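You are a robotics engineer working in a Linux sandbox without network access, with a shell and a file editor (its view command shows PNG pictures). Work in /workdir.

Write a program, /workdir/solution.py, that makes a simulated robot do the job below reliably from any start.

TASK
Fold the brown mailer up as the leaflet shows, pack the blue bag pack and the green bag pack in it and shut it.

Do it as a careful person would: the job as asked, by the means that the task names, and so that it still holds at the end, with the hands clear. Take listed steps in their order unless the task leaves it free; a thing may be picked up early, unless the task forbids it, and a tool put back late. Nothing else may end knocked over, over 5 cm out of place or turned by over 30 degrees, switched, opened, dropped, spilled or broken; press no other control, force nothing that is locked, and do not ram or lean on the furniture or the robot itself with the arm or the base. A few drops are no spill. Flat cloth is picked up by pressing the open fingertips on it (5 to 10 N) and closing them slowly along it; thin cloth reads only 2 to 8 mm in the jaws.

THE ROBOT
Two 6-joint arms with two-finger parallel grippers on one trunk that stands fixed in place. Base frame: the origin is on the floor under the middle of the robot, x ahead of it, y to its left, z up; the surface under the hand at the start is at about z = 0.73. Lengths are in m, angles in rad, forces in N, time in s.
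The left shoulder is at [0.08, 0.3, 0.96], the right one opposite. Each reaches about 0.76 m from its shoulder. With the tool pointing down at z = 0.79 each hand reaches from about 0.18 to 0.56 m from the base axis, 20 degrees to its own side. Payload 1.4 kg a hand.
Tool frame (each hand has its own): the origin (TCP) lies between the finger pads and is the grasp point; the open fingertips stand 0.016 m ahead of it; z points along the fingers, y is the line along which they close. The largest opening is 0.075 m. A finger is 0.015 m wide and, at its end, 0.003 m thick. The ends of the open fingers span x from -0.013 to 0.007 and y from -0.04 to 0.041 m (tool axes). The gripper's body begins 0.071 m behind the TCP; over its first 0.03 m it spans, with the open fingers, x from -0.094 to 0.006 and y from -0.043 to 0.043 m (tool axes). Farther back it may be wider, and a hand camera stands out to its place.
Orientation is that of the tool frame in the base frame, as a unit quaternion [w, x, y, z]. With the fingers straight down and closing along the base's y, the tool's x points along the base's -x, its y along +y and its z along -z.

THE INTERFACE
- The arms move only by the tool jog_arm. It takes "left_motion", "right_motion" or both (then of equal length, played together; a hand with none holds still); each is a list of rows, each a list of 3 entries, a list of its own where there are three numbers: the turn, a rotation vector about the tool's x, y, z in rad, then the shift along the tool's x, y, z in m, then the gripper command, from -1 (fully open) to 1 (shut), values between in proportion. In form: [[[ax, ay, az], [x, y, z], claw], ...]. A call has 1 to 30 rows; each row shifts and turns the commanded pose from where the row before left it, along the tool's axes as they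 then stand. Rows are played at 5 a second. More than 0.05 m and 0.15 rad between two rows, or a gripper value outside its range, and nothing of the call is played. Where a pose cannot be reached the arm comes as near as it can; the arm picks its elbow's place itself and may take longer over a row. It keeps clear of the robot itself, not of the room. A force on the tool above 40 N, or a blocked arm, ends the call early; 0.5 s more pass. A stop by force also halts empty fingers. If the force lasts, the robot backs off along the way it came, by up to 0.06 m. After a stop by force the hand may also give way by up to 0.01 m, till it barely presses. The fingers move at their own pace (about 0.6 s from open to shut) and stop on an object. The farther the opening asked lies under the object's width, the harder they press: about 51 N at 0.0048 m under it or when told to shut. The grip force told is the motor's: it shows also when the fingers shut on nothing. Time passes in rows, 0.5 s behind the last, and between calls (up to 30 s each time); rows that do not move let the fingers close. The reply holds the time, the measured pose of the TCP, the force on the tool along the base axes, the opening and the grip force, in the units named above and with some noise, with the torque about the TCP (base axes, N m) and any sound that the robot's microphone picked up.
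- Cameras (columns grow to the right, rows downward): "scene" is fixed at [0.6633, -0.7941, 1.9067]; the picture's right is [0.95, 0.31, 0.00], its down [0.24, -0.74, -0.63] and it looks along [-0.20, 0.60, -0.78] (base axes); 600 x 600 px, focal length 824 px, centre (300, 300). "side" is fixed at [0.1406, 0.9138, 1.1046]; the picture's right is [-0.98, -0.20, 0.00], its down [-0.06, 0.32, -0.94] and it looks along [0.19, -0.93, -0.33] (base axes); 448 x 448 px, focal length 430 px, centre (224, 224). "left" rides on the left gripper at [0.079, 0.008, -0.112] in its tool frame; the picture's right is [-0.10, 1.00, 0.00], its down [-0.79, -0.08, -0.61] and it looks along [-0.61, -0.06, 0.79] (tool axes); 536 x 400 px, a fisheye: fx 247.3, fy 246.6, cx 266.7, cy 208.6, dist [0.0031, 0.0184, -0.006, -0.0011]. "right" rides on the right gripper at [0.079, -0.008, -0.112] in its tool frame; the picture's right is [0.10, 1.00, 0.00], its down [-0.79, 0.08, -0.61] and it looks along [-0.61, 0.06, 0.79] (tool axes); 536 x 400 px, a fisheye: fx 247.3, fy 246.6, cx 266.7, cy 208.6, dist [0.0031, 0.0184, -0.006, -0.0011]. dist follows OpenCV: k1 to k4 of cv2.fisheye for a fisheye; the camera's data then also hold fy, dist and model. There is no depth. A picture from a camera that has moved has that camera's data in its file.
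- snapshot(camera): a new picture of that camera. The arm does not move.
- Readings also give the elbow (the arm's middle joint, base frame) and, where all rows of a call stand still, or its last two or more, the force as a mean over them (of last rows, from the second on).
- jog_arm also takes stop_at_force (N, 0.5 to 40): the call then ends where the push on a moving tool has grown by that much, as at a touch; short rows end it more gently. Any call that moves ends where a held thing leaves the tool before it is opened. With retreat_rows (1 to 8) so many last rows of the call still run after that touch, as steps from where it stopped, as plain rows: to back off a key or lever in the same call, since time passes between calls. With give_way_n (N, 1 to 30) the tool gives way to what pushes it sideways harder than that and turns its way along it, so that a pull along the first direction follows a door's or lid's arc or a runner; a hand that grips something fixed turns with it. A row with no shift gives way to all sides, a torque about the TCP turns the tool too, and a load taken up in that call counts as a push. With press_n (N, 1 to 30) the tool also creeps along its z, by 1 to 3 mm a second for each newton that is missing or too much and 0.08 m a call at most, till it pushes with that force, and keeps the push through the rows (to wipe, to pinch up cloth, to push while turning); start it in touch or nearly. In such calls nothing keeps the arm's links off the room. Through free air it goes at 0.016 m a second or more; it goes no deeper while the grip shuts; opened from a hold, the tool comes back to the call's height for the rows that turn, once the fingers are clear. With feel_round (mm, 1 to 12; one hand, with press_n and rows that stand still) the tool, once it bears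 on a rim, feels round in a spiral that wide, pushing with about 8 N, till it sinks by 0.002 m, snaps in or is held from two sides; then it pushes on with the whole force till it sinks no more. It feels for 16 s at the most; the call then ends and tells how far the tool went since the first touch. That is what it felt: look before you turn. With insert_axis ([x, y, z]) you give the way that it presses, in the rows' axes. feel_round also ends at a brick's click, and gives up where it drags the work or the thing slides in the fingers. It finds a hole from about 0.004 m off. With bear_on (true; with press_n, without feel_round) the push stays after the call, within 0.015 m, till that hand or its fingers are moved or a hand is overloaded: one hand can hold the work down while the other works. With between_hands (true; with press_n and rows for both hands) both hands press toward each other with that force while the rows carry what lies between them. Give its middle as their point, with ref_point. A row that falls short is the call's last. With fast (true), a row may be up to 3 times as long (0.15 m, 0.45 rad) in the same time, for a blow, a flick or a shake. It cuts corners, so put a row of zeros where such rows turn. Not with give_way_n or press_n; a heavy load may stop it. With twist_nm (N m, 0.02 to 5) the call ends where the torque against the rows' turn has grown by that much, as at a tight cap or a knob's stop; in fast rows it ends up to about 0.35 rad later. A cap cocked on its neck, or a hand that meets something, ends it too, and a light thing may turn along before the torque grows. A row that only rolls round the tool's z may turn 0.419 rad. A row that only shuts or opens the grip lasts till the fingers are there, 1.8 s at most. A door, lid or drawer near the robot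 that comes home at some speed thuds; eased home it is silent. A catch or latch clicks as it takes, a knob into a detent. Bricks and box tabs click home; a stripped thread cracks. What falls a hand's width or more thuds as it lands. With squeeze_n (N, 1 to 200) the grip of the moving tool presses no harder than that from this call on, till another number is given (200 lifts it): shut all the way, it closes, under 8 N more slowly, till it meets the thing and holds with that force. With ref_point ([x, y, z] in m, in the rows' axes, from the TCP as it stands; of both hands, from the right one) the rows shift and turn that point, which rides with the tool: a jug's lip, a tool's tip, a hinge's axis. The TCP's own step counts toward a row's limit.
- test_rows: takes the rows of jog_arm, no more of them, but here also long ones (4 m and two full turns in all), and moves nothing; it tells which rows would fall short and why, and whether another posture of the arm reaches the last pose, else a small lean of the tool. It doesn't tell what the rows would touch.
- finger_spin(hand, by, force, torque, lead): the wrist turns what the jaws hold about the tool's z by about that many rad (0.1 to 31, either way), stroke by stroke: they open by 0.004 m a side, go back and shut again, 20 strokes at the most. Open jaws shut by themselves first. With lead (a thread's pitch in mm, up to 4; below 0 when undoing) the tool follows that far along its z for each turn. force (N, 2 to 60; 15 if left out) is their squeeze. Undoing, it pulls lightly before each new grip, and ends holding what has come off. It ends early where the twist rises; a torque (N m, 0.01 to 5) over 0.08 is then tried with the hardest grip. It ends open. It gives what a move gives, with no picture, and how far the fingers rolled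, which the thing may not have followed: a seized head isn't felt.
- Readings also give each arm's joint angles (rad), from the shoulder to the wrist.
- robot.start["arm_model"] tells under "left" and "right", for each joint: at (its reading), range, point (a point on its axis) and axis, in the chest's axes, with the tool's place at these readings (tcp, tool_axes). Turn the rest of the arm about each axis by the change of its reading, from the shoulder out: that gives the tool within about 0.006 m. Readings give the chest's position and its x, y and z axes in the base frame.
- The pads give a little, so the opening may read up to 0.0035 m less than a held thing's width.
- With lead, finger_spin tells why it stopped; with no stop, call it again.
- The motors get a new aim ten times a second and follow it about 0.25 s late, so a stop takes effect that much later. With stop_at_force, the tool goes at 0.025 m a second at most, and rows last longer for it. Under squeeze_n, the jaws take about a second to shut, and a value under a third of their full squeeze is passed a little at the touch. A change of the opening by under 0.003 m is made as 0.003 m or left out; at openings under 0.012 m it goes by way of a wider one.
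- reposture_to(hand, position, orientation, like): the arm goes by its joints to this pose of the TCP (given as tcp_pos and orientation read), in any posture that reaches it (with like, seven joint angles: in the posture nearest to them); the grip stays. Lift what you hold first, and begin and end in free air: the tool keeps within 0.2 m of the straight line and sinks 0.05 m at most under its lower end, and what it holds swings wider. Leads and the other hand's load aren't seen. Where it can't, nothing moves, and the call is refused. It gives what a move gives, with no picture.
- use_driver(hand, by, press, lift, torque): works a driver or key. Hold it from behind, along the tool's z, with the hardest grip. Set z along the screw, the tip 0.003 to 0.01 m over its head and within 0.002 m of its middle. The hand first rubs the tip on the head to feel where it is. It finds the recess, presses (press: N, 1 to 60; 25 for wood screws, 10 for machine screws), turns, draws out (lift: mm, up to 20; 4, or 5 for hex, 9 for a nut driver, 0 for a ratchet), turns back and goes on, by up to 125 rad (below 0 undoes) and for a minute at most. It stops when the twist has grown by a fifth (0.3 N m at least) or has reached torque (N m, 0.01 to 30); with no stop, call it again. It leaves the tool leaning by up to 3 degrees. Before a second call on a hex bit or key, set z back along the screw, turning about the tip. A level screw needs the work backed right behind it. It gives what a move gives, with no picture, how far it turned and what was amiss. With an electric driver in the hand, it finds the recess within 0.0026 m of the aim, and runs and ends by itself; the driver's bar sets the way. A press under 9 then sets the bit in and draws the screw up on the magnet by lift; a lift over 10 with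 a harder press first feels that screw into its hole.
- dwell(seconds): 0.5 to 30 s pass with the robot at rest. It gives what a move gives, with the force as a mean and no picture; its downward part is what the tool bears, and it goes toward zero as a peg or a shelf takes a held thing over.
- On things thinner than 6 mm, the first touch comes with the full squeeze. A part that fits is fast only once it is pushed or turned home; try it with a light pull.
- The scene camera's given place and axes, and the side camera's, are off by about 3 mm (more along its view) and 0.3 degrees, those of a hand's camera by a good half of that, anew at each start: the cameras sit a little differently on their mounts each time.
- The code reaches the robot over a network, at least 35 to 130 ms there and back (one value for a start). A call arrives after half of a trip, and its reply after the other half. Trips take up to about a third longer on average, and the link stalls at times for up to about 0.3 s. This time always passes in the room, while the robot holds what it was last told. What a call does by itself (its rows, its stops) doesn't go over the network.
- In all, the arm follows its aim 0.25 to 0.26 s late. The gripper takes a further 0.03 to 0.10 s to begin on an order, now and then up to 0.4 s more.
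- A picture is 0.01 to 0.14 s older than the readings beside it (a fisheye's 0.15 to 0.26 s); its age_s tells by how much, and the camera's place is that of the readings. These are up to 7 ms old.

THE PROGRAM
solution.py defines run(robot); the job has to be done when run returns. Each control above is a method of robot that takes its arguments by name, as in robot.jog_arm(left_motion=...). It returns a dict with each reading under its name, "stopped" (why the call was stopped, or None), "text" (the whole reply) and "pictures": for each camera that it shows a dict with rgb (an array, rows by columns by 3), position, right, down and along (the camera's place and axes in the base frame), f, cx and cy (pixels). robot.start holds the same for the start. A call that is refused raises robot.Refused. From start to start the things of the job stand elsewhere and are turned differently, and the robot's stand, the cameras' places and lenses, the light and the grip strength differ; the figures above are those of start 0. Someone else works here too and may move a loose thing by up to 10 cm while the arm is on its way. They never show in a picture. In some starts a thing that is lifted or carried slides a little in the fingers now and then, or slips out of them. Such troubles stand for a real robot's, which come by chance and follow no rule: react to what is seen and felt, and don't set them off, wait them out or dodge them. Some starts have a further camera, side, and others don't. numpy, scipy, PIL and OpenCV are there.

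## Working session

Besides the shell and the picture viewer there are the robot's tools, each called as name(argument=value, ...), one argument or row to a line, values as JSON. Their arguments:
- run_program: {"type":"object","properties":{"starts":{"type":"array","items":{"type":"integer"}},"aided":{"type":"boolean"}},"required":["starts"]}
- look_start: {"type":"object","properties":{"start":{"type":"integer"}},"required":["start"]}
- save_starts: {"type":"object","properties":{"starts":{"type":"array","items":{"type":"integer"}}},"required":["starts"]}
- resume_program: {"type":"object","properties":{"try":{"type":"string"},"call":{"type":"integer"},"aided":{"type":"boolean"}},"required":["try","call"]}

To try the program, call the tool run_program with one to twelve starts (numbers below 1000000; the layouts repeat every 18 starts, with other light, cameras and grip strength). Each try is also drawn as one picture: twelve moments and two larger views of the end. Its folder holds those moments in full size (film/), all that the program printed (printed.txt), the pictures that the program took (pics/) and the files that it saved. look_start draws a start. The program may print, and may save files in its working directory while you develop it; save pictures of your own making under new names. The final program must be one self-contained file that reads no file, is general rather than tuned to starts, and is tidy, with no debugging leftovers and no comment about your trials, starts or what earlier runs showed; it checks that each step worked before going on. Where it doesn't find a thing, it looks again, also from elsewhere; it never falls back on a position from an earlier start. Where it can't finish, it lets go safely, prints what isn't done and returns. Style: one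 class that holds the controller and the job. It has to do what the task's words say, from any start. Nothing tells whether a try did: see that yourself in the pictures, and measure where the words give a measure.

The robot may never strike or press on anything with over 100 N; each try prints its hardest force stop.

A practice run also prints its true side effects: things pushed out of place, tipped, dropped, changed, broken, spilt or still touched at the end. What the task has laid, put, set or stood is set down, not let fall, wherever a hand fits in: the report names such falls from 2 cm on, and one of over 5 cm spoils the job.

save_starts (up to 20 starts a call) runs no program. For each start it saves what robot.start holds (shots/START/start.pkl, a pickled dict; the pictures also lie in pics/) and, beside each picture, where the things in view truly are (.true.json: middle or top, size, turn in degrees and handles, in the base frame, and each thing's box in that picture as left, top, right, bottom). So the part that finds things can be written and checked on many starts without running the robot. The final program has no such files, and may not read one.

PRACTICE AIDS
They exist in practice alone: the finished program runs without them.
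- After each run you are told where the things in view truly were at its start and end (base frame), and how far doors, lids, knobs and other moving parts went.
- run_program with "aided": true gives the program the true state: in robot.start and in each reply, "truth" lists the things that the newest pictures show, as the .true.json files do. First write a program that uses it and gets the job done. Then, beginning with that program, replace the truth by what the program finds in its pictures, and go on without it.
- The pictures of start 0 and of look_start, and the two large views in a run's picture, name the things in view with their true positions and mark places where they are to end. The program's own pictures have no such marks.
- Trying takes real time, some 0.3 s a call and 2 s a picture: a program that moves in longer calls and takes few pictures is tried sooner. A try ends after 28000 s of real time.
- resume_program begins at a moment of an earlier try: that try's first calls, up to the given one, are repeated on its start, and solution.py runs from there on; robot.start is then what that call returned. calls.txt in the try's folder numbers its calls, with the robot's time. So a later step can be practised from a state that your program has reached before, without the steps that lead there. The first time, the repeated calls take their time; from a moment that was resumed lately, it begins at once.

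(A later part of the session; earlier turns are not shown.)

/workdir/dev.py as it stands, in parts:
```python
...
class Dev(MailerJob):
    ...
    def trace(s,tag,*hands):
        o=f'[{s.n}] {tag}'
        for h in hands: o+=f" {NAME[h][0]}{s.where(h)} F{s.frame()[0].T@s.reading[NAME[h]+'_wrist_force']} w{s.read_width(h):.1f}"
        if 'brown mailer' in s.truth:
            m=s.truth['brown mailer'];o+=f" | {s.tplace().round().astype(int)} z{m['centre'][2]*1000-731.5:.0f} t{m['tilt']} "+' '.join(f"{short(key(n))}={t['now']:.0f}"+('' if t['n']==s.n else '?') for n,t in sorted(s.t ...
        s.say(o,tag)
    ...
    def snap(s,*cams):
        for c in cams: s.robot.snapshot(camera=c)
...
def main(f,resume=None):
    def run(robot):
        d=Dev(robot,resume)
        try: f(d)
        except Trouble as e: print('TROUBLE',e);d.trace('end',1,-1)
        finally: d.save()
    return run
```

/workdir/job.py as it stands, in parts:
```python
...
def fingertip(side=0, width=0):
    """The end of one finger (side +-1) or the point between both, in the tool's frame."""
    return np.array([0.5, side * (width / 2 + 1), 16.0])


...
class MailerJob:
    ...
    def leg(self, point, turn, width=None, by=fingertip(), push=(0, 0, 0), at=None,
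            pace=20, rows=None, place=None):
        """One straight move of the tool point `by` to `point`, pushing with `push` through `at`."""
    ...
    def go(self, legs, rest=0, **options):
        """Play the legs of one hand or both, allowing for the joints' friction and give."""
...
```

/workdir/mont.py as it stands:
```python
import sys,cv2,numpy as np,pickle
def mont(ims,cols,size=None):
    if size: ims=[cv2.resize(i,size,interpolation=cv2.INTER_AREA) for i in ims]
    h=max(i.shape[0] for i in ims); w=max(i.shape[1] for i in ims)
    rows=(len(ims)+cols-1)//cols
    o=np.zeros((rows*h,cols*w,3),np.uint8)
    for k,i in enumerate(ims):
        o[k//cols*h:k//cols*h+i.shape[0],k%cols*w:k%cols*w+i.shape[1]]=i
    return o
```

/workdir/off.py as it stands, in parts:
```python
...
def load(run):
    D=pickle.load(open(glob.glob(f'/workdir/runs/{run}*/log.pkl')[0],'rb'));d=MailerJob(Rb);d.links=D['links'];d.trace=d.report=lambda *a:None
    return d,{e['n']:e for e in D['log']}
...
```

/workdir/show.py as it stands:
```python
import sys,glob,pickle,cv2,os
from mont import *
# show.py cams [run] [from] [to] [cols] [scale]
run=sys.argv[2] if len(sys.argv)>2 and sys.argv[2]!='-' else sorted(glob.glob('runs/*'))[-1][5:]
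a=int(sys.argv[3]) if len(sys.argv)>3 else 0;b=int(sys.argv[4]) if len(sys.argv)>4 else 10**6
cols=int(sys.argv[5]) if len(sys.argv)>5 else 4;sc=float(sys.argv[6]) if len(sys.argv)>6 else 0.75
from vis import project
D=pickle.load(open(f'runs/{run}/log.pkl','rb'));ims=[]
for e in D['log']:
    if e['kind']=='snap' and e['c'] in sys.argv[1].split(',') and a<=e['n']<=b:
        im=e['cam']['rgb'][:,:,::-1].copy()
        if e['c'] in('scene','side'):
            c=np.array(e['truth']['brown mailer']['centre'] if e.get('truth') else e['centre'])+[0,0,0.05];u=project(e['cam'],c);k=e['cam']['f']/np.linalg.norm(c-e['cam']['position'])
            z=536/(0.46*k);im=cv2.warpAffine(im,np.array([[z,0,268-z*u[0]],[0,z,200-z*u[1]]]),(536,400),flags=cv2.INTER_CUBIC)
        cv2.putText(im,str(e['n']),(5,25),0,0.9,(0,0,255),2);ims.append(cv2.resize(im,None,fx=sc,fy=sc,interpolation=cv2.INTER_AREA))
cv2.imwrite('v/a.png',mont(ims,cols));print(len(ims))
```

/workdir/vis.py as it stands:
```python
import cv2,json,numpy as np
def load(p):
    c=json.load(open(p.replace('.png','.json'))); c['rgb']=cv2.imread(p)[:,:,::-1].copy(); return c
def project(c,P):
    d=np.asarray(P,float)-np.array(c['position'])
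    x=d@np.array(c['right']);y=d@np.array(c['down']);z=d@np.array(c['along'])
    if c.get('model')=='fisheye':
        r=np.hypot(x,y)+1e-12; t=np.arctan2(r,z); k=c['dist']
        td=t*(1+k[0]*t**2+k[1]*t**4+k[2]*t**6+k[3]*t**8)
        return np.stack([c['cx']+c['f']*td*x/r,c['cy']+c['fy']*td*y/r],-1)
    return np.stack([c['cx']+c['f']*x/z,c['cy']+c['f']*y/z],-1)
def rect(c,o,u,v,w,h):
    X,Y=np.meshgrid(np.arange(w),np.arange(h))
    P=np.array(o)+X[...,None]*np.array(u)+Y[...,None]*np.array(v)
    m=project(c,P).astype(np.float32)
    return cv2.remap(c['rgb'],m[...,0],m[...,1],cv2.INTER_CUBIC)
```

```bash
cd /workdir; cat src/1_arm.py; cat src/6_sides.py
```

```text
    # ------------------------------------------------------------------ kinematics

    def measure_links(self, model):
        chest = np.array([0, 0, 0.96])
        axes = np.array(model['axis'])[JOINTS]
        links = dict(at=np.array(model['at'])[JOINTS], range=np.array(model['range'])[JOINTS],
                     points=np.array(model['point'])[JOINTS] + chest,
                     axes=axes / np.linalg.norm(axes, axis=1)[:, None],
                     tcp=np.array(model['tcp']) + chest, tool=rot(rotvec(np.array(model['tool_axes']).T)))
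        posture = np.array([0, 0.5, 1.5, 1.0, np.pi / 2, 0])
        p, R, points, axes = self.chain(links, posture)
        along = np.linalg.lstsq(np.c_[axes[4], -axes[5]], points[5] - points[4], rcond=None)[0][0]
        wrist = points[4] + axes[4] * along
        plane = np.r_[points[1:4], [wrist]] @ [1, 0, 1j] - points[0, 0]
        links.update(posture=posture, wrist=R.T @ (wrist - p), shoulder=plane[0], bones=np.diff(plane),
                     pitch=np.arctan2(R[0, 2], -R[2, 2]),
                     signs=np.sign([axes[0, 2], *-axes[1:4, 1], axes[4, 0], -axes[5, 2]]))
        return links

    @staticmethod
    def chain(links, q):
        """The tool's nominal pose, and a point on each joint's axis with its direction."""
        R, t, points, axes = np.eye(3), np.zeros(3), [], []
        for point, axis, turn in zip(links['points'], links['axes'], q - links['at']):
            points.append(R @ point + t)
            axes.append(R @ axis)
            step = rot(axis * turn)
            R, t = R @ step, t + R @ (point - step @ point)
        return R @ links['tcp'] + t, R @ links['tool'], np.array(points), np.array(axes)

    @staticmethod
    def unchain(links, p, R):
        """Joint angles for a nominal pose, elbow up; too far a pose overstretches the elbow."""
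        wrist = p + R @ links['wrist']
        out = wrist[:2] - links['points'][0, :2]
        azimuth = np.arctan2(out[1], out[0])
        M = rot([0, 0, -azimuth]) @ R
        roll, pitch = np.arcsin(np.clip(M[1, 2], -1, 1)), np.arctan2(M[0, 2], -M[2, 2])
        twist = attitude(0, roll / DEG).T @ rot([0, pitch, 0]) @ M
        pitch -= links['pitch']
        upper, fore, offset = links['bones']
        span = complex(np.hypot(*out), wrist[2]) - links['shoulder'] - offset * np.exp(1j * pitch)
        a, b = abs(upper), abs(fore)
        cosine = max((abs(span) ** 2 - a * a - b * b) / (2 * a * b), -1)
        elbow = np.arccos(cosine) if cosine < 1 else -np.sqrt(2 * cosine - 2)
        lift = np.angle(span) + np.arctan2(b * np.sin(elbow), a + b * np.cos(elbow))
        first, second = lift - np.angle(upper), lift - elbow - np.angle(fore)
        turns = [azimuth, first, second - first, pitch - second, roll, np.arctan2(twist[1, 0], twist[0, 0])]
        return links['posture'] + links['signs'] * turns

    def true_pose(self, hand, angles, error=None):
        e = self.error[hand] if error is None else error
        links = self.links[hand]
        p, R = self.chain(links, angles + e[:6] + e[24:] * (angles - MID_POSTURE))[:2]
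        tilt, root = rot(e[9:12]), links['points'][0]
        return tilt @ (p - root) + root + e[6:9], tilt @ R

    def angles_for(self, hand, p, R):
        e, links = self.error[hand], self.links[hand]
        tilt, root = rot(e[9:12]), links['points'][0]
        q = self.unchain(links, tilt.T @ (p - root - e[6:9]) + root, tilt.T @ R)
        return (q - e[:6] + e[24:] * MID_POSTURE) / (1 + e[24:])

    def slack(self, hand, angles):
        """How far the nearest joint is from its end stop."""
        low, high = self.links[hand]['range'].T
        return min((angles - low).min(), (high - angles).min())

    def balls(self, hand, angles, width):
        """Spheres (x, y, z above the table, radius; mm) that cover the hand and the arm."""
        p, R, points, _ = self.chain(self.links[hand], angles)
        finger = np.array([(0, 1, 12, 6), (-5, 2, 3, 11), (-10, 3, -8, 16), (-18, 5, -22, 23),
                           (-45, 7, -35, 21), (-15, 9, -47, 22), (-78, 9, -46, 21)]) + [0, width / 2, 0, 0]
        half = np.vstack([finger, [(-18, 22, -72, 26), (-70, 22, -72, 26)]])
        tool = np.vstack([half, half * [1, -1, 1, 1], [(-44, 0, z, 31) for z in (-110, -145, -180)],
                          [(20, 0, -120, 10), (50, 0, -120, 10), (83, 8 * hand, -119, 18)]])
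        wrist = R @ [-44, 0, -167]
        shoulder, elbow, pitch, roll = (points[1:5] - p) * 1000
        motor = (roll - wrist) / np.linalg.norm(roll - wrist)
        limbs = [(wrist + 35 * motor, wrist + 72 * motor, 2, 38), (pitch, wrist + 45 * motor, 2, 40),
                 (elbow, pitch, 7, 38), (shoulder, elbow, 7, 42)]
        balls = np.vstack([np.c_[tool[:, :3] @ R.T, tool[:, 3]]] +
                          [np.c_[np.linspace(a, b, count), [radius] * count] for a, b, count, radius in limbs])
        p_true, R_true = self.true_pose(hand, angles)
        balls[:, :3] = balls[:, :3] @ R @ R_true.T + (p_true - [0, 0, TABLE]) * 1000
        return balls

    def posture(self, hand, leg):
        return self.angles_for(hand, leg['p'] - leg['R'] @ leg['by'], leg['R'])

    def ease(self, hand, leg):
        """How comfortably the arm reaches a leg's end, clear of its stand: above 0.2 is good."""
        angles = self.posture(hand, leg)
        x, y, z, radius = self.balls(hand, angles, leg['width'] or 0)[:-7].T
        stand = np.linalg.norm(np.clip([x - 166, np.abs(y) - 430, np.abs(z - 90) - 35], 0, None), axis=0) - radius
        return min(self.slack(hand, angles), angles[2] - 0.25, stand.min() / 100)

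    def read_joints(self, hand):
        return np.array(self.reading[NAME[hand] + '_joint angles'])[JOINTS]

    def read_pose(self, hand):
        return (np.array(self.reading[NAME[hand] + '_tcp_pos']),
                quaternion_matrix(self.reading[NAME[hand] + '_orientation']))

    def read_width(self, hand):
        return self.reading[NAME[hand] + '_grip_width'] * 1000

    def sensed_pose(self, hand, q=None, lag=None, error=None):
        """Where the tool truly is, from the motors' angles and the way they are pulled."""
        if q is None:
            q = self.read_joints(hand)
            lag = self.target[hand] - q
        e = self.error[hand] if error is None else error
        return self.true_pose(hand, q - e[18:24] * np.tanh(lag / (0.6 * FRICTION)), e)

    # ---------------------------------------------------------------------- motion

    def rest_here(self, hand):
        """The robot has taken the measured pose as its command."""
        self.command[hand] = self.read_pose(hand)
        self.target[hand] = self.read_joints(hand)
        self.aim[hand] = self.read_joints(hand)
        self.heading[hand] = np.zeros(6)
        self.load[hand] = np.zeros(6)

    def frame(self, place=None):
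        """Axes and origin of the mailer's frame; mirrored work has its Y reversed."""
        x, y, turn = self.place if place is None else place
        return spin(turn) * [1, self.mirror, 1], np.array([x / 1000, y / 1000, TABLE])

    def leg(self, point, turn, width=None, by=fingertip(), push=(0, 0, 0), at=None,
            pace=20, rows=None, place=None):
        """One straight move of the tool point `by` to `point`, pushing with `push` through `at`."""
        axes, origin = self.frame(place)
        flip = np.array([1, self.mirror, 1])
        R = axes @ (attitude(*turn) if len(np.shape(turn)) == 1 else turn) * flip
        by = by * flip / 1000
        p = axes @ point / 1000 + origin
        force = axes @ push
        lever = R @ by + (0 if at is None else axes @ np.subtract(at, point) / 1000)
        return dict(p=p, R=R, width=width, by=by, load=np.r_[force, np.cross(lever, force)],
                    pace=pace / 1000, rows=rows)

    def route(self, hand, legs):
        """Joint angles, opening and load for each row along the legs."""
        angles, width, load = self.aim[hand], self.width[hand], self.load[hand]
        steps = []
        for leg in legs:
            p0, R0 = self.true_pose(hand, angles)
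            by, turn = leg['by'], rotvec(R0.T @ leg['R'])
            shift = leg['p'] - p0 - R0 @ by
            width = width if leg['width'] is None else leg['width']
            first, last = angles, self.posture(hand, leg)
            rows = leg['rows'] or int(max(np.linalg.norm(shift) / leg['pace'],
                                          np.abs(last - first).max() / (5 * leg['pace']))) + 1
            for t in np.arange(1, rows + 1) / rows:
                if leg.get('swing'):
                    angles = first + (last - first) * t
                else:
                    R = R0 @ rot(turn * t)
                    angles = self.angles_for(hand, p0 + R0 @ by + shift * t - R @ by, R)
                steps.append((angles, width, load + (leg['load'] - load) * t))
            load = leg['load']
        return steps

    def go(self, legs, rest=0, **options):
        """Play the legs of one hand or both, allowing for the joints' friction and give."""
        routes = {hand: self.route(hand, way if isinstance(way, list) else [way]) for hand, way in legs.items()}
        count = max(map(len, routes.values())) + rest
        if any(self.slack(hand, step[0]) < -0.05 for hand in routes for step in routes[hand]):
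            self.out_of_reach(routes)
        rows = {hand: [] for hand in routes}
        for i in range(count):
            poses = {hand: self.lead(hand, *steps[min(i, len(steps) - 1)]) for hand, steps in routes.items()}
            parts = 1 + int(max(max(np.linalg.norm(p - self.command[hand][0]) / 0.048,
                                    np.linalg.norm(rotvec(self.command[hand][1].T @ R)) / 0.145)
                                for hand, (p, R) in poses.items()))
            for left in range(parts, 0, -1):
                for hand, (p, R) in poses.items():
                    p0, R0 = self.command[hand]
                    shift, turn = (p - p0) / left, rotvec(R0.T @ R) / left
                    rows[hand].append([turn.tolist(), (R0.T @ shift).tolist(), 1 - self.width[hand] / 37.5])
                    self.command[hand] = (p0 + shift, R0 @ rot(turn))
        for i in range(0, len(rows[hand]), 30):
            self.send({hand: rows[hand][i:i + 30] for hand in rows}, options)

    def out_of_reach(self, routes):
        raise Trouble('a pose is out of reach')

    def lead(self, hand, angles, width, load):
        """The pose to command so that the arm comes to `angles` and bears `load` there."""
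        links = self.links[hand]
        self.heading[hand] = np.clip(self.heading[hand] + (angles - self.aim[hand]) / (0.15 * DEG), -1, 1)
        p, _, points, axes = self.chain(links, angles)
        torque = np.cross(axes, p - points) @ load[:3] + axes @ load[3:]
        target = angles + self.heading[hand] * (FRICTION + self.error[hand][18:24]) + SAG + torque / STIFFNESS
        self.target[hand] = np.clip(target, links['range'][:, 0] + 0.01, links['range'][:, 1] - 0.01)
        self.aim[hand], self.width[hand], self.load[hand] = angles, float(width), load
        return self.chain(links, self.target[hand])[:2]

    def send(self, rows, options):
        reply = self.robot.jog_arm(**{NAME[hand] + '_motion': rows[hand] for hand in rows}, **options)
        self.take(reply)
        short = [key for key in reply if 'out of reach' in key]
        if reply['stopped'] or short:
            for hand in rows:
                self.rest_here(hand)
            raise Trouble(reply['stopped'] or short[0])

    def take(self, reply):
        self.reading = reply
        self.sounds += [str(value) for key, value in reply.items() if 'sound' in key or 'hear' in key]

    def wait(self, seconds):
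        self.take(self.robot.dwell(seconds=seconds))

    def where(self, hand, by=fingertip()):
        """A tool point's place in the mailer's frame."""
        axes, origin = self.frame()
        p, R = self.sensed_pose(hand)
        return axes.T @ (p + R @ (by * [1, self.mirror, 1]) / 1000 - origin) * 1000

    def spot(self, point, turn, width=None, **more):
        """A leg to a place given in the base frame, in mm, with z counted from the table."""
        mirror, self.mirror = self.mirror, 1
        leg = self.leg(point, turn, width, place=(0, 0, 0), **more)
        self.mirror = mirror
        return leg

    def free(self, point, turn, width=None, **more):
        """Such a leg through free air, made joint by joint."""
        return dict(self.spot(point, turn, width, pace=35, **more), swing=True)

    def aside(self, hand, width=None):
        return self.free((300, hand * 400, 190), (0,), width)

    def park(self, *hands):
        self.go({hand: self.aside(hand) for hand in hands})


    # ----------------------------------------------------------- ears and side walls

    def front_grip(self, hand, tip=0, press=14, rows=4):
        """The leg that holds the front wall upright, the mailer tipped toward that hand's side."""
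        self.mirror = hand
        turn, pivot = rot([-tip * DEG, 0, 0]), np.array([0, 93, 0])
        return self.leg(pivot + turn @ ((-54, 48, 33.5) - pivot), turn @ attitude(-90, 0, -30), 0,
                        push=(0, 0, -press), at=(-54, 93 if tip else 35, 0), rows=rows)

    def hold_front(self, hand):
        """Grip the upright front wall and press the mailer on the table with it."""
        self.mirror = hand
        self.take_front_wall(hand, 48, 30)
        self.carry(hand, 48, 32, 90, 30, (self.depth - 25, 0, 0), lift=2)
        self.go({hand: self.front_grip(hand)})

    def release_front(self, hand):
        self.mirror = hand
        self.go({hand: [self.on_wall(-54, 48, 32, 88, 30, rows=3), self.on_wall(-54, 48, 32, 88, 30, 30, rows=4),
                        self.on_wall(-54, 70, 100, 88, 30, 30), self.aside(hand)]})

    def fold_ear(self, hand, end):
        """Sweep an ear (end -1 front, +1 back) far inward with the shut fingertips."""
        self.mirror = hand

        def sweep(angle, clear=4, radius=31, height=18, force=0, **more):
            a = angle * DEG
            along, outward = np.array([-end * np.sin(a), np.cos(a), 0]), np.array([end * np.cos(a), np.sin(a), 0])
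            point = np.array([end * 55, 90, height]) + radius * along + clear * outward
            roll = np.interp(angle, (30, 130), (0, -30)) if end > 0 else 0
            return self.leg(point, (86, roll, 24), 0, push=-force * outward, **more)

        self.go({hand: [dict(sweep(0, 26, 80, 90), swing=True), sweep(0, 26, 45, 30), sweep(0, 20)]})
        self.view()
        self.go({hand: [sweep(angle, force=1.2) for angle in np.linspace(10, 142 + 6 * end, 11)]}, rest=2)
        self.view({('back ear' if end > 0 else 'front ear', hand): 150})
        self.trace('ear', hand)
        self.wait(25)
        self.go({hand: [sweep(120), sweep(90), sweep(90, 50, height=40), sweep(90, 90, height=90)]})
        self.snap('scene')
        self.trace('set', hand)

    def stand_back_wall(self, hand):
        """Nudge the back wall upright from behind, reaching in under the lid's wing."""
        self.mirror = hand

        def finger(x, out=0, **more):
            return self.leg((x, 74 + out, 36 + out / 2), (0, -62, -15), 0, **more)

        self.go({hand: [dict(finger(70, 110), swing=True), finger(88, 40), finger(88), finger(57, pace=6)]}, rest=2)
        self.view()
        self.snap('scene')
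        self.trace('nudged', hand)
        self.go({hand: [finger(75), finger(65, 110)]})

    def roll_side(self, hand):
        """Lift a side flap by its edge, stand it up, roll it over the ears and squeeze it home."""
        self.mirror = hand

        def finger(y, z, roll, pitch, width, force=(0, 0), **more):
            return self.leg((-10, y, z), (0, roll, pitch), width, fingertip(-1, width), push=(0, *force), **more)

        def lift(angle, force=1.0, **more):
            c, s = np.cos(angle * DEG), np.sin(angle * DEG)
            return finger(93 + 100 * c, 100 * s, np.interp(angle, (45, 90), (-45, -10)), np.interp(angle, (10, 60), (0, -36)),
                          np.interp(angle, (60, 90), (0, 20)), (-force * s, force * c), **more)

        def over(angle, radius=40, **more):
            c, s = np.cos(angle * DEG), np.sin(angle * DEG)
            y = 89 - radius * s + 2 * c
            width = np.clip(np.interp(angle, (90, 135), (108, 97)) - y, 12, 62)
            return finger(y, 60 + radius * c + 2 * s, np.interp(angle, (90, 160), (-10, 0)), -36, width, (-2.5 * c, -2.5 * s), **more)

        tipped, level = [self.front_grip(-hand, 0, 2), self.front_grip(-hand, 9, 2)], self.front_grip(-hand)
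        self.mirror = hand
        self.go({-hand: tipped, hand: [dict(finger(260, 70, -45, 0, 0), swing=True), finger(245, 12, -45, 0, 0)]})
        self.snap(NAME[hand])
        self.trace('tipped', hand)
        self.go({hand: lift(6, 0, pace=10)})
        self.go({-hand: level, hand: lift(14, rows=4)})
        self.snap(NAME[hand])
        self.trace('under', hand)
        self.go({hand: [lift(angle) for angle in (25, 35, 45, 55)]})
        self.snap(NAME[hand])
        self.trace('lift', hand)
        self.go({hand: [lift(angle) for angle in (67, 80, 92)] + [over(20)]})
        self.snap(NAME[hand])
        self.trace('up', hand)
        for angles in ((35, 50, 65, 80), (95, 110, 125), (140, 155, 170)):
            self.go({hand: [over(angle, pace=10) for angle in angles]})
            self.snap(NAME[hand])
            self.trace('over', hand)
        self.mark('rolled')
        self.seat_side(hand)

    def seat_side(self, hand):
        self.go({hand: self.leg((-10, 91, 22), (0, 0, -36), 0, rows=4)}, rest=2, squeeze_n=200)
        self.snap(NAME[hand])
        self.trace('hard', hand)
        self.go({hand: [self.leg((-10, 91, 22), (0, 0, -36), 30, rows=4), self.leg((-60, 91, 100), (0, 0, -36), 30), self.aside(hand)]})
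        self.snap('scene')
        self.trace('side', hand)
```

View /workdir/v/a.png

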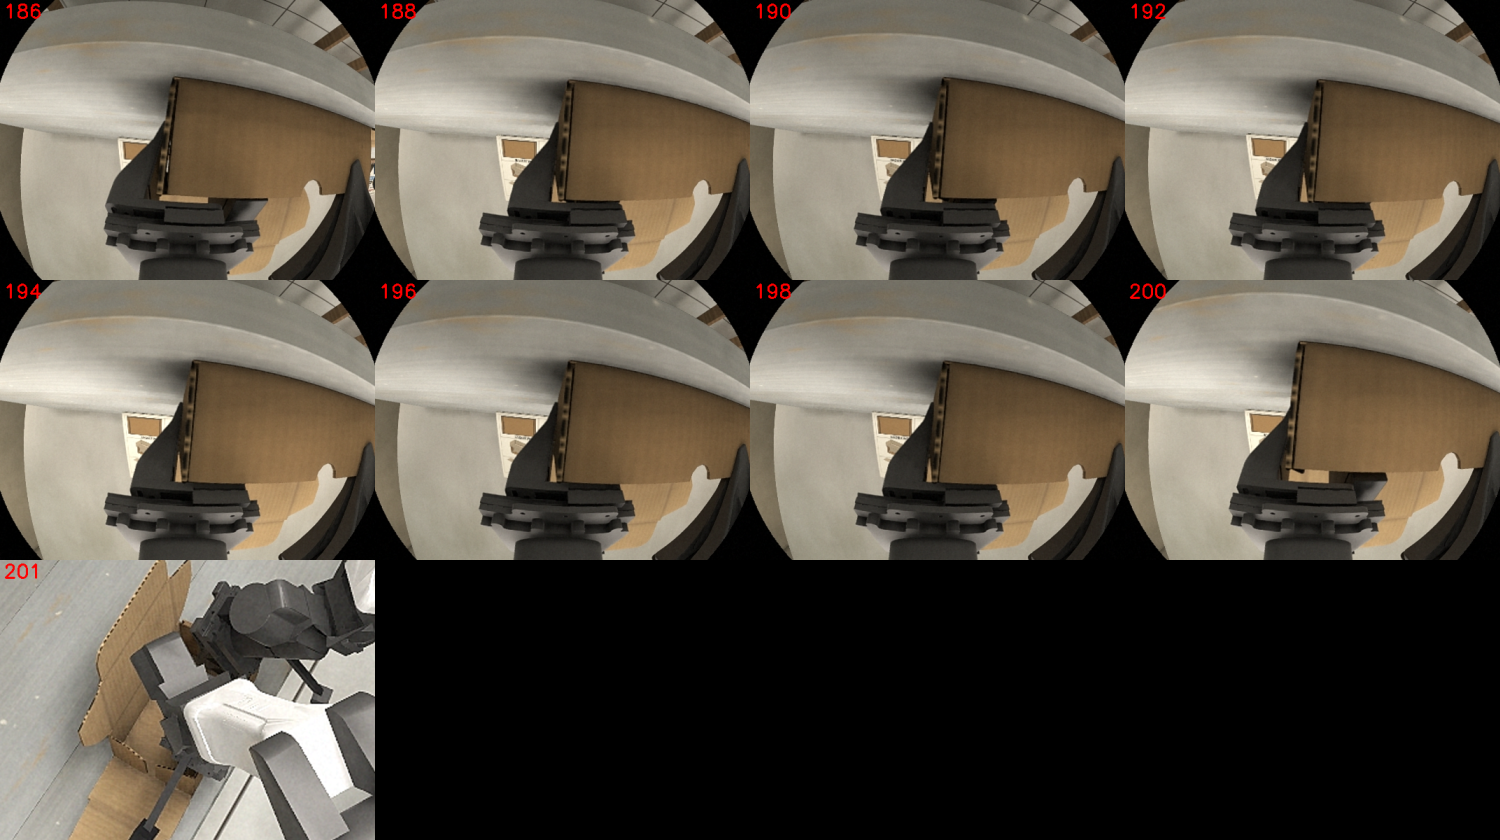

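```bash
cd /workdir; ls -la runs/044_start16 runs/043_start16; tail -25 runs/044_start16/calls.txt | cut -c1-250; python3 -c "
import pickle
L=pickle.load(open('runs/044_start16/log.pkl','rb'))['log']
for e in L:
    if e['kind']!='snap': print(e['n'],[k for k in e['r'] if not k.startswith(('left_','right_','chest'))]); 
print(L[-3]['r']['text'] if 'text' in L[-3]['r'] else '')
for n,t in L[-1]['truth'].items(): print(n,t)
"
```

```text
runs/043_start16:
total 4668
drwxr-xr-x  4 agent agent    4096 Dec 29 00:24 .
drwxr-xr-x 51 agent agent    4096 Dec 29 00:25 ..
-rw-r--r--  1 agent agent    3728 Jan  1  1970 calls.txt
drwxr-xr-x  2 agent agent    4096 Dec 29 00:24 film
-rw-r--r--  1 agent agent 1043521 Jan  1  1970 film.png
-rw-r--r--  1 agent agent     551 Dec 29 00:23 full.txt
-rw-r--r--  1 agent agent 3703865 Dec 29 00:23 log.pkl
drwxr-xr-x  2 agent agent    4096 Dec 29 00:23 pics
-rw-r--r--  1 agent agent       0 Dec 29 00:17 printed.txt
-rw-r--r--  1 agent agent     585 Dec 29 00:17 solution.py

runs/044_start16:
total 6984
drwxr-xr-x  4 agent agent    4096 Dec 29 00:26 .
drwxr-xr-x 51 agent agent    4096 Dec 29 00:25 ..
-rw-r--r--  1 agent agent    3912 Jan  1  1970 calls.txt
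drwxr-xr-x  2 agent agent    4096 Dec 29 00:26 film
-rw-r--r--  1 agent agent  795231 Jan  1  1970 film.png
-rw-r--r--  1 agent agent    1130 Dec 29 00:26 full.txt
-rw-r--r--  1 agent agent 6324024 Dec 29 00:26 log.pkl
drwxr-xr-x  2 agent agent    4096 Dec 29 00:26 pics
-rw-r--r--  1 agent agent       0 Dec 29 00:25 printed.txt
-rw-r--r--  1 agent agent     946 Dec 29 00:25 solution.py
177 603.5 s snapshot
178 605.2 s jog_arm
179 605.3 s snapshot
180 606.9 s jog_arm
181 607.1 s snapshot
182 608.4 s jog_arm
183 608.5 s snapshot
184 611.4 s jog_arm
185 614.2 s jog_arm
186 614.3 s snapshot
187 616.5 s jog_arm
188 616.7 s snapshot
189 618.5 s jog_arm
190 618.6 s snapshot
191 620.7 s jog_arm
192 620.8 s snapshot
193 622.8 s jog_arm
194 623.0 s snapshot
195 625.0 s jog_arm
196 625.1 s snapshot
197 627.1 s jog_arm
198 627.3 s snapshot
199 629.7 s jog_arm
200 629.8 s snapshot
201 629.9 s snapshot
184 ['stopped', 'text', 'time_s', "right joints allow a turn about the tool's z of"]
185 ['stopped', 'text', 'time_s', "right joints allow a turn about the tool's z of"]
187 ['stopped', 'text', 'time_s', "right joints allow a turn about the tool's z of"]
189 ['stopped', 'text', 'time_s', "right joints allow a turn about the tool's z of"]
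191 ['stopped', 'text', 'time_s', "right joints allow a turn about the tool's z of"]
193 ['stopped', 'text', 'time_s', "right joints allow a turn about the tool's z of"]
195 ['stopped', 'text', 'time_s', "right joints allow a turn about the tool's z of"]
197 ['stopped', 'text', 'time_s', "right joints allow a turn about the tool's z of"]
199 ['stopped', 'text', 'time_s', "right joints allow a turn about the tool's z of"]
time_s: 629.7
left_tcp_pos: [0.3889, 0.0561, 0.7789]
left_orientation: [0.179, 0.689, 0.683, -0.161]
left_wrist_force: [-0.9, 2.9, 16.6]
left_mean force: [-1.12, 2.59, 16.16]
left_ft_torque: [-0.34, -0.04, 0.12]
left_grip_width: 0.0025
left_finger_force: 56.8
left_joint angles: [0.564, 0.597, 0.0, 1.906, 0.344, 1.178, -0.955]
left_elbow: [0.202, 0.21, 1.1778]
right_tcp_pos: [0.4573, -0.0711, 0.7671]
right_orientation: [0.44, -0.031, 0.898, -0.003]
right_wrist_force: [0.1, -1.5, -1.9]
right_mean force: [-0.2, -1.28, -2.9]
right_ft_torque: [0.02, 0.03, 0.09]
right_grip_width: 0.0305
right_finger_force: 0.1
right_joint angles: [0.661, 0.663, 0.0, 2.154, -0.478, 2.058, 0.38]
right_elbow: [0.204, -0.188, 1.1678]
right joints allow a turn about the tool's z of: [1.571, -2.443]
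chest position: [-0.0001, -0.0001, 0.96]
chest axes: [[1.0, 0.0, 0.0002], [0.0, 1.0, 0.0], [-0.0002, 0.0, 1.0]]
brown mailer {'name': 'brown mailer', 'centre': [0.448, 0.005, 0.732], 'size': [0.186, 0.108, 0.003], 'yaw': -87.0, 'tilt': 0, 'foot_top_z': [0.73, 0.733], 'n': 201}
blue bag pack {'name': 'blue bag pack', 'centre': [0.424, 0.476, 0.738], 'size': [0.115, 0.055, 0.017], 'yaw': -179.0, 'tilt': 0, 'foot_top_z': [0.73, 0.747], 'n': 201}
brown mailer inside {'name': 'brown mailer inside', 'top': [0.452, 0.005, 0.733], 'size': [0.142, 0.081], 'yaw': -87.0, 'n': 201}
green bag pack {'name': 'green bag pack', 'centre': [0.439, -0.468, 0.738], 'size': [0.115, 0.055, 0.017], 'yaw': 179.0, 'tilt': 0, 'foot_top_z': [0.73, 0.747], 'n': 201}
brown mailer left inner wall {'name': 'brown mailer left inner wall', 'centre': [0.444, 0.19, 0.732], 'handles': [[0.444, 0.211, 0.732]], 'moves': 'turns', 'axis': [1.0, 0.0, 0.0], 'pivot': [0.444, 0.161, 0.732], 'now': 0.0, 'shut_open': [90.0, 0.0], 'n': 171}
brown mailer left front ear {'name': 'brown mailer left front ear', 'centre': [0.413, 0.094, 0.76], 'handles': [[0.431, 0.095, 0.756]], 'moves': 'turns', 'axis': [0.01, 0.0, -1.0], 'pivot': [0.389, 0.092, 0.762], 'now': 89.3, 'shut_open': [90.0, 0.0], 'n': 201}
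brown mailer left wall top {'name': 'brown mailer left wall top', 'centre': [0.441, 0.161, 0.732], 'moves': 'turns', 'axis': [1.0, 0.04, 0.0], 'pivot': [0.441, 0.157, 0.732], 'now': 0.7, 'shut_open': [90.0, 0.0], 'n': 201}
brown mailer left outer wall {'name': 'brown mailer left outer wall', 'centre': [0.442, 0.128, 0.732], 'moves': 'turns', 'axis': [1.0, 0.04, 0.0], 'pivot': [0.443, 0.098, 0.732], 'now': 0.8, 'shut_open': [90.0, 0.0], 'n': 201}
brown mailer left back ear {'name': 'brown mailer left back ear', 'centre': [0.477, 0.098, 0.762], 'handles': [[0.458, 0.099, 0.76]], 'moves': 'turns', 'axis': [0.1, 0.0, 1.0], 'pivot': [0.5, 0.097, 0.762], 'now': 85.0, 'shut_open': [90.0, 0.0], 'n': 201}
brown mailer front wall {'name': 'brown mailer front wall', 'centre': [0.393, 0.002, 0.761], 'moves': 'turns', 'axis': [-0.04, 1.0, 0.0], 'pivot': [0.394, 0.002, 0.731], 'now': 89.6, 'shut_open': [90.0, 0.0], 'n': 201}
brown mailer tuck flap {'name': 'brown mailer tuck flap', 'centre': [0.53, 0.012, 0.916], 'handles': [[0.534, 0.012, 0.934]], 'moves': 'turns', 'axis': [0.06, -1.0, 0.0], 'pivot': [0.524, 0.011, 0.891], 'now': 0.0, 'shut_open': [90.0, 0.0], 'n': 150}
brown mailer left lid wing {'name': 'brown mailer left lid wing', 'centre': [0.51, 0.107, 0.843], 'handles': [[0.511, 0.127, 0.854]], 'moves': 'turns', 'axis': [0.11, 0.0, 0.99], 'pivot': [0.509, 0.085, 0.841], 'now': -1.3, 'shut_open': [90.0, 0.0], 'n': 173}
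brown mailer back wall {'name': 'brown mailer back wall', 'centre': [0.504, 0.007, 0.761], 'moves': 'turns', 'axis': [0.04, -1.0, 0.0], 'pivot': [0.501, 0.007, 0.732], 'now': 84.5, 'shut_open': [90.0, 0.0], 'n': 201}
brown mailer lid {'name': 'brown mailer lid', 'centre': [0.51, 0.003, 0.842], 'moves': 'turns', 'axis': [0.01, -1.0, 0.0], 'pivot': [0.504, 0.003, 0.79], 'now': -0.8, 'shut_open': [90.0, 0.0], 'n': 177}
brown mailer right lid wing {'name': 'brown mailer right lid wing', 'centre': [0.518, -0.096, 0.843], 'handles': [[0.52, -0.116, 0.854]], 'moves': 'turns', 'axis': [-0.11, 0.0, -0.99], 'pivot': [0.516, -0.074, 0.841], 'now': -0.8, 'shut_open': [90.0, 0.0], 'n': 201}
brown mailer right back ear {'name': 'brown mailer right back ear', 'centre': [0.485, -0.084, 0.762], 'handles': [[0.466, -0.085, 0.76]], 'moves': 'turns', 'axis': [-0.1, 0.0, -1.0], 'pivot': [0.508, -0.082, 0.762], 'now': 89.5, 'shut_open': [90.0, 0.0], 'n': 201}
brown mailer right outer wall {'name': 'brown mailer right outer wall', 'centre': [0.452, -0.088, 0.761], 'moves': 'turns', 'axis': [-1.0, -0.04, 0.0], 'pivot': [0.452, -0.088, 0.732], 'now': 89.8, 'shut_open': [90.0, 0.0], 'n': 201}
brown mailer right inner wall {'name': 'brown mailer right inner wall', 'centre': [0.451, -0.081, 0.764], 'handles': [[0.451, -0.081, 0.743]], 'moves': 'turns', 'axis': [-1.0, -0.04, 0.0], 'pivot': [0.451, -0.082, 0.793], 'now': 109.0, 'shut_open': [90.0, 0.0], 'n': 201}
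brown mailer right wall top {'name': 'brown mailer right wall top', 'centre': [0.452, -0.085, 0.792], 'moves': 'turns', 'axis': [-1.0, -0.04, 0.0], 'pivot': [0.452, -0.089, 0.791], 'now': 69.5, 'shut_open': [90.0, 0.0], 'n': 201}
brown mailer right front ear {'name': 'brown mailer right front ear', 'centre': [0.421, -0.087, 0.76], 'handles': [[0.439, -0.086, 0.756]], 'moves': 'turns', 'axis': [-0.01, 0.0, 1.0], 'pivot': [0.397, -0.087, 0.762], 'now': 89.5, 'shut_open': [90.0, 0.0], 'n': 201}
```

```bash
cd /workdir; cat src/5_walls.py; cat src/9_tail.py; cat build.py
```

```text
    # --------------------------------------------------------- front and back wall

    def on_wall(self, crease, along, radius, slope, lean, width=0, press=0, moment=0, **more):
        """Jaws on a wall whose crease lies at X = crease and which rises at `slope` from -X.

        `press` keeps the crease on the table while `moment` bends the wall over the base."""
        point = (crease - radius * np.cos(slope * DEG), along, 1.5 + radius * np.sin(slope * DEG))
        through = (crease - np.sign(crease) * 1000 * moment / max(press, 1), np.clip(along, -90, 90), 0)
        return self.leg(point, (-90, 90 - slope, -lean), width, push=(0, 0, -press), at=through, **more)

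    def start_front_wall(self):
        """One hand pinches the flat wall's edge up a little, the other slips under and folds it."""
        lifter, folder = self.mirror, -self.mirror
        inner, lower = fingertip(1, 75), fingertip(-1, 24)

        def lift(roll, width, push, height=6, rows=3):
            return self.leg((-42, 45, height), (-90, roll, -12), width, fingertip(1, 70 if width < 75 else 75),
                            push, rows=rows)

        def wedge(x, height=4.5, **more):
            return self.leg((x, -66, height), (-90, 66, 0), 26, lower, **more)

        self.go({lifter: dict(lift(3.3, 75, (0, 0, 0), 70, None), swing=True),
                 folder: dict(wedge(-150, 70), swing=True)})
        self.go({lifter: [lift(3.3, 75, (0, 0, 0), 20), lift(3.3, 75, (0, 0, 0), rows=4)],
                 folder: [wedge(-140, 22, rows=3), wedge(-135, 12, rows=3)]})
        self.go({lifter: lift(3.3, 75, (0, 0, -17), rows=4)})
        self.go({lifter: [lift(3.3, 60, (2, 0, -17), rows=5), lift(-6, 60, (2, 0, -17), rows=5)]}, squeeze_n=7)
        self.trace('pinch', lifter)
        self.go({lifter: lift(-8, 60, (2, 0, -17), rows=1), folder: wedge(-125, rows=3)})
        self.go({folder: wedge(-93, push=(1, 0, 0), rows=4)})
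        self.trace('wedge', folder)
        self.go({folder: self.leg((-92.5, -66, 15.5), (-90, 66, 0), 0, rows=4)}, rest=2)
        self.go({folder: self.on_wall(-54, -66, 41, 28, 0, press=6, moment=0.35, rows=3)})
        self.trace('held', folder)
        self.go({lifter: [self.leg((-40, 45, 6), (-90, -6, -12), 75, inner, rows=3),
                          self.leg((-30, 45, 70), (-90, -15, -12), 75, inner), self.aside(lifter)]}, squeeze_n=200)
        self.go({folder: [self.on_wall(-54, -66, 41, slope, 0, press=7, moment=0.35) for slope in (45, 60, 75, 90)]})
        self.wait(8)
        self.trace('folded', folder)
        self.go({folder: [self.on_wall(-54, -66, 41, 70, 0, press=4, moment=0.2), self.on_wall(-54, -66, 41, 50, 0)]})
        self.carry(folder, -66, 41, 50, 0, (self.depth, -self.mirror * 30, self.mirror * 90))
        self.go({folder: [self.on_wall(-54, -66, 41, 50, 0, 24, rows=3), self.on_wall(-54, -66, 100, 50, 0, 24)]})

    def take_front_wall(self, hand, along, lean):
        slope = self.angle['front']

        def jaws(radius, width, **more):
            return self.on_wall(-54, along + (radius - 32) * np.tan(lean * DEG), radius, slope, lean, width, **more)

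        self.go({hand: dict(jaws(110, 44), swing=True)})
        self.go({hand: [jaws(75, 44), jaws(45, 30, pace=10), jaws(32, 26, pace=7), jaws(32, 0, rows=4)]})
        self.trace('taken', hand)
        if self.read_width(hand) < 1:
            raise Trouble('the front wall is not in the jaws')

    def carry(self, hand, along, radius, slope, lean, place, lift=4):
        """Slide the mailer to `place` by its front wall."""
        change = np.subtract(place, self.place)
        count = int(max(np.hypot(*change[:2]) / 30, abs(change[2]) / 8)) + 1
        self.go({hand: [self.on_wall(-54, along, radius + lift, slope, lean, place=self.place + change * i / count)
                        for i in range(count + 1)] + [self.on_wall(-54, along, radius, slope, lean, place=place, rows=2)]})
        self.place = np.array(place, float)

    def start_back_wall(self):
        """One hand keeps the back wall flat while the other swings the base up by the front wall."""
        m = self.mirror
        holder, presser = -m, m
        along, lean = -25, 30

        def swung(angle, crease, pull=4.0):
            a, slope = angle * DEG, angle + crease
            hinge = np.array([54 - 108 * np.cos(a), along, 1.5 + 108 * np.sin(a)])
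            point = hinge + 32 * np.array([-np.cos(slope * DEG), 0, np.sin(slope * DEG)])
            return self.leg(point, (-90, 90 - slope, -lean), 0, push=pull * np.array([np.sin(a), 0, np.cos(a)]), at=hinge)

        def press(back, force=0, **more):
            return self.leg((70 + 0.65 * back, -20, 4 + back), (-90, -33, 0), 0, push=(0, 0, -force), **more)

        self.take_front_wall(holder, along, lean)
        self.carry(holder, along, 32, 50, lean, (self.depth, -m * 70, m * 103))
        self.go({presser: [dict(press(80), swing=True), press(15), press(0, rows=3), press(0, 18, rows=5)]})
        self.trace('pressed', holder, presser)
        self.go({holder: [swung(angle, 50 - angle * 0.4) for angle in range(10, 81, 10)]})
        self.view({'front': 18, 'back': 80})
        self.trace('swung', holder, presser)
        self.wait(25)
        self.trace('swung', holder, presser)
        self.go({holder: [swung(angle, 50 - angle * 0.4, max(angle - 40, 0) / 10) for angle in range(70, 39, -10)]})
        self.go({presser: [press(0, rows=3), press(80), self.aside(presser)]})
        self.go({holder: [swung(angle, 50 - angle * 0.4, 0) for angle in range(30, -1, -10)]})
        self.snap('scene')
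        self.trace('down', holder)
        self.go({holder: [self.on_wall(-54, along, 32, slope, lean, press=8, moment=0.45) for slope in range(67, 148, 10)]})
        self.view({'front': 147})
        self.trace('over', holder)
        self.wait(25)
        self.go({holder: [self.on_wall(-54, along, 32, slope, lean, press=press, moment=press * 0.05)
                          for slope, press in ((135, 6), (120, 4), (105, 2), (90, 0))]})
        self.carry(holder, along, 32, 87, lean, (self.depth, -m * 100, m * 40))
        self.snap('scene')
        self.trace('carried', holder)
        self.mark('front')

    def raise_back_wall(self):
        m = self.mirror
        holder, folder = -m, m
        along, lean = -25, 30

        def fold(angle, width=0, back=0, **more):
            return self.on_wall(54, 120 + back * np.sin(50 * DEG), 34 + back * np.cos(50 * DEG), 180 - angle, 50, width, **more)

        start = self.angle['back']
        self.go({folder: [dict(fold(start, 50, 110), swing=True), fold(start, 50, 50), fold(start, 40, 0, pace=10), fold(start, 0, rows=5)]})
        self.view()
        self.trace('ear', holder, folder)
        if self.read_width(folder) < 1:
            raise Trouble('the back ear is not in the jaws')
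        self.go({holder: [self.on_wall(-54, along, 32, 87, lean, 30, rows=4),
                          self.on_wall(-54, along + 35, 95, 87, lean, 30), self.aside(holder)]})
        self.go({folder: [fold(angle, press=8, moment=0.4) for angle in (55, 65, 75)]})
        self.slide(folder, lambda place: fold(72, place=place), (self.depth, -m * 130, 0))
        self.snap('scene')
        self.trace('slid', folder)
        self.go({folder: [fold(angle, press=8, moment=0.45) for angle in range(87, 148, 10)]})
        self.view({'back': 147})
        self.trace('over', folder)
        self.wait(25)
        self.snap('scene')
        self.trace('over', folder)
        self.go({folder: [fold(angle, press=press, moment=press * 0.05) for angle, press in ((133, 6), (118, 4), (103, 2), (89, 0))]})
        self.slide(folder, lambda place: fold(89, place=place), (self.depth, 0, 0))
        self.trace('back', folder)
        self.mark('back')
        self.go({folder: [fold(89, 30, rows=4), fold(89, 30, 70), self.aside(folder)]})
        self.trace('done')

    def slide(self, hand, grip, place):
        change = np.subtract(place, self.place)
        count = int(max(np.hypot(*change[:2]) / 30, abs(change[2]) / 8)) + 1
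        self.go({hand: [grip(self.place + change * i / count) for i in range(count + 1)]})
        self.place = np.array(place, float)

def run(robot):
    MailerJob(robot).work()
import glob
open('/workdir/job.py','w').write(''.join(open(f).read() for f in sorted(glob.glob('/workdir/src/*.py'))))
```

```bash
cd /workdir; python3 - <<'E'
import pickle,glob,collections
c=collections.Counter()
for f in sorted(glob.glob('runs/04*/log.pkl'))+sorted(glob.glob('runs/03[6-9]*/log.pkl')):
    L=pickle.load(open(f,'rb'))['log']
    for e in L:
        for l in e['r'].get('text','').split('\n'):
            k=l.split(':')[0]
            if not k.startswith(('left_','right_','chest','time_s')) and 'joints allow' not in k: c[f[5:16],l[:150]]+=1
for k,v in c.items(): print(k,v)
E
cat > solution.py <<'E'
import sys,os; sys.path.insert(0,'/workdir')
from dev import *
def f(d):
    h=-1;d.mirror=h
    def L(y,z,w,push=(0,0,0),x=-10,p=-36,**k): return d.leg((x,y,z),(0,0,p),w,fingertip(1,max(w,10)),push=push,**k)
    def T(tag): d.snap('right');d.trace(tag,h)
    d.go({h:[L(96,28,38,rows=4),L(96,14,38,rows=6)]},rest=1)
    d.go({h:[L(96,18,0,rows=6)]},rest=2);T('shut')
    d.go({h:[L(96,18,0,rows=3)]},rest=2,squeeze_n=8);T('light')
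    d.go({h:[L(96,12,0,push=(0,0,-8),rows=5)]},rest=2);T('slide')
    d.go({h:[L(96,8,0,push=(0,0,-16),rows=5)]},rest=2);T('slide')
    d.go({h:[L(96,14,30,rows=5)]},rest=3,squeeze_n=200);T('open')
    d.go({h:[L(98,80,30,x=-30),d.leg((0,88,80),(0,0,-20),0)]},rest=1);T('above')
    for F in (4,10,18):
        d.go({h:[d.leg((0,88,62),(0,0,-20),0,push=(0,0,-F),rows=6)]},rest=2);T('press')
    d.go({h:[d.leg((0,88,90),(0,0,-20),0)]},rest=2);T('up')
run=main(f,('042_start16','rolled'))
E
```

```text
('036_start14', 'taken') 1
('037_start14', 'taken') 1
('038_start14', 'taken') 1
('038_start14', 'stops so far: 1') 1
('038_start14', 'stopped in row 6 (right hand): the arm was blocked; the commanded pose is now the measured one') 1
```

resume_program(
  try="042_start16",
  call=183,
  aided=true,
)

```text
start 16: the program ran to its end; ended at 634 s after 21 calls; force stops 0; side effects: order box front is still touched; picture: runs/045_start16/film.png
truly, at the start (base frame, m): brown mailer middle [0.508, -0.143, 0.731], turned 29.0 degrees; blue bag pack middle [0.609, 0.276, 0.738], turned 138.0 degrees; brown mailer inside top [0.506, -0.139, 0.733], turned 29.0 degrees; green bag pack middle [0.58, -0.358, 0.738], turned -87.0 degrees; brown mailer left inner wall middle [0.344, -0.235, 0.731], turned to -0.0 degrees (shut 90.0, open 0.0); brown mailer left front ear middle [0.449, -0.27, 0.731], turned to -0.0 degrees (shut 90.0, open 0.0); brown mailer left wall top middle [0.372, -0.219, 0.731], turned to -0.0 degrees (shut 90.0, open 0.0); brown mailer left outer wall middle [0.401, -0.203, 0.731], turned to -0.0 degrees (shut 90.0, open 0.0)
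truly, at the end (base frame, m): brown mailer middle [0.444, 0.003, 0.732], turned -89.0 degrees; blue bag pack middle [0.424, 0.476, 0.738], turned -179.0 degrees; brown mailer inside top [0.448, 0.003, 0.733], turned -89.0 degrees; green bag pack middle [0.439, -0.468, 0.738], turned 179.0 degrees; brown mailer left front ear middle [0.413, 0.093, 0.76], turned to 89.3 degrees (shut 90.0, open 0.0); brown mailer right wall top middle [0.445, -0.088, 0.791], turned to 80.0 degrees (shut 90.0, open 0.0); brown mailer front wall middle [0.39, 0.002, 0.761], turned to 89.8 degrees (shut 90.0, open 0.0); brown mailer right lid wing middle [0.504, -0.1, 0.843], turned to -0.8 degrees (shut 90.0, open 0.0); brown mailer right inner wall middle [0.445, -0.084, 0.763], turned to 99.2 degrees (shut 90.0, open 0.0); brown mailer right outer wall middle [0.445, -0.091, 0.761], turned to 89.6 degrees (shut 90.0, open 0.0); brown mailer right front ear middle [0.414, -0.088, 0.76], turned to 89.5 degrees (shut 90.0, open 0.0); brown mailer right back ear middle [0.476, -0.087, 0.76], turned to 89.5 degrees (shut 90.0, open 0.0); brown mailer left back ear middle [0.474, 0.095, 0.76], turned to 85.0 degrees (shut 90.0, open 0.0); brown mailer left outer wall middle [0.443, 0.126, 0.732], turned to 0.7 degrees (shut 90.0, open 0.0); brown mailer lid middle [0.503, 0.003, 0.843], turned to -1.5 degrees (shut 90.0, open 0.0); brown mailer left wall top middle [0.443, 0.158, 0.732], turned to 0.7 degrees (shut 90.0, open 0.0)
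truly, parts that move: brown mailer left inner wall turns from 90 (shut) to 0 (open) degrees: -0 at the start, -0 to -0 on the way, -0 at the end; brown mailer left front ear turns from 90 (shut) to 0 (open) degrees: -0 at the start, -0 to 89.3 on the way, 89.3 at the end; brown mailer left wall top turns from 90 (shut) to 0 (open) degrees: -0 at the start, -0 to 0.7 on the way, 0.7 at the end; brown mailer left outer wall turns from 90 (shut) to 0 (open) degrees: -0 at the start, -0 to 0.9 on the way, 0.7 at the end; brown mailer right front ear turns from 90 (shut) to 0 (open) degrees: 89.4 at the start, 89.4 to 89.6 on the way, 89.5 at the end; brown mailer right wall top turns from 90 (shut) to 0 (open) degrees: 94.1 at the start, 67.9 to 94.1 on the way, 80 at the end; brown mailer right inner wall turns from 90 (shut) to 0 (open) degrees: 67.6 at the start, 55.5 to 112.1 on the way, 99.2 at the end; brown mailer right outer wall turns from 90 (shut) to 0 (open) degrees: 89.2 at the start, 89.2 to 90.1 on the way, 89.6 at the end
SOUND 191 heard click, click
```

```bash
cd /workdir; cat runs/045_start16/full.txt | cut -c1-200; python3 show.py right 045_start16 184 210 5 0.55
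```

```text
[186] shut r[-5.9 86.2 17.5] F[ 5.2 -5.1 -4.5] w8.4 | [445   3   1] z0 t0 back=85 front=90 Lbe=85 Lfe=89 Rbe=90 Rfe=90 Ri=112 Ro=90 Rt=68
[188] light r[-7.8 89.6 15.8] F[ 4.  -2.6 -5.5] w9.1 | [444   3   1] z0 t0 back=85 front=90 Lbe=85 Lfe=89 Rbe=90 Rfe=90 Ri=112 Ro=90 Rt=68
[190] slide r[-6.1 86.2 16.1] F[-2.6  1.  13.4] w9.2 | [444   3   1] z-0 t0 back=85 front=90 Lbe=85 Lfe=89 Rbe=90 Rfe=90 Ri=101 Ro=90 Rt=80
[192] slide r[-8.7 87.  12.5] F[-2.7  1.2 23.7] w9.2 | [444   3   1] z-0 t0 back=88 front=90 Lbe=85 Lfe=89 Rbe=90 Rfe=90 Ri=100 Ro=90 Rt=80
[194] open r[-7.3 81.7 10.1] F[ 0.9  1.  -2.4] w30.2 | [444   3   0] z0 t0 back=88 front=90 Lbe=85 Lfe=89 Rbe=90 Rfe=90 Ri=99 Ro=90 Rt=80
[196] above r[-0.3 88.5 78. ] F[-5.1  2.4 -0.2] w0.0 | [444   3   0] z-0 t0 back=88? front=90 Lbe=85 Lfe=89 Rbe=90 Rfe=90 Ri=99 Ro=90 Rt=80
[198] press r[-7.3 91.5 63.5] F[-1.   0.3 10.8] w0.0 | [444   3   0] z-0 t0 back=88? front=90 Lbe=85 Lfe=89 Rbe=90 Rfe=90 Ri=99 Ro=90 Rt=80
[200] press r[-6.4 90.8 62.9] F[-3.8  1.9 13.7] w0.0 | [444   3   0] z-0 t0 back=88? front=90 Lbe=85 Lfe=89 Rbe=90 Rfe=90 Ri=99 Ro=90 Rt=80
[202] press r[-8.2 90.1 61.3] F[-2.6  1.4 22.9] w0.0 | [444   3   1] z-0 t0 back=88? front=90 Lbe=85 Lfe=89 Rbe=90 Rfe=90 Ri=99 Ro=90 Rt=80
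[204] up r[ 2.1 87.8 95.2] F[ 0.   0.6 -2.2] w0.0 | [444   3   1] z0 t0 back=88? front=90 Lbe=85 Lfe=89 Rbe=90 Rfe=90 Ri=99 Ro=90 Rt=80
10
```

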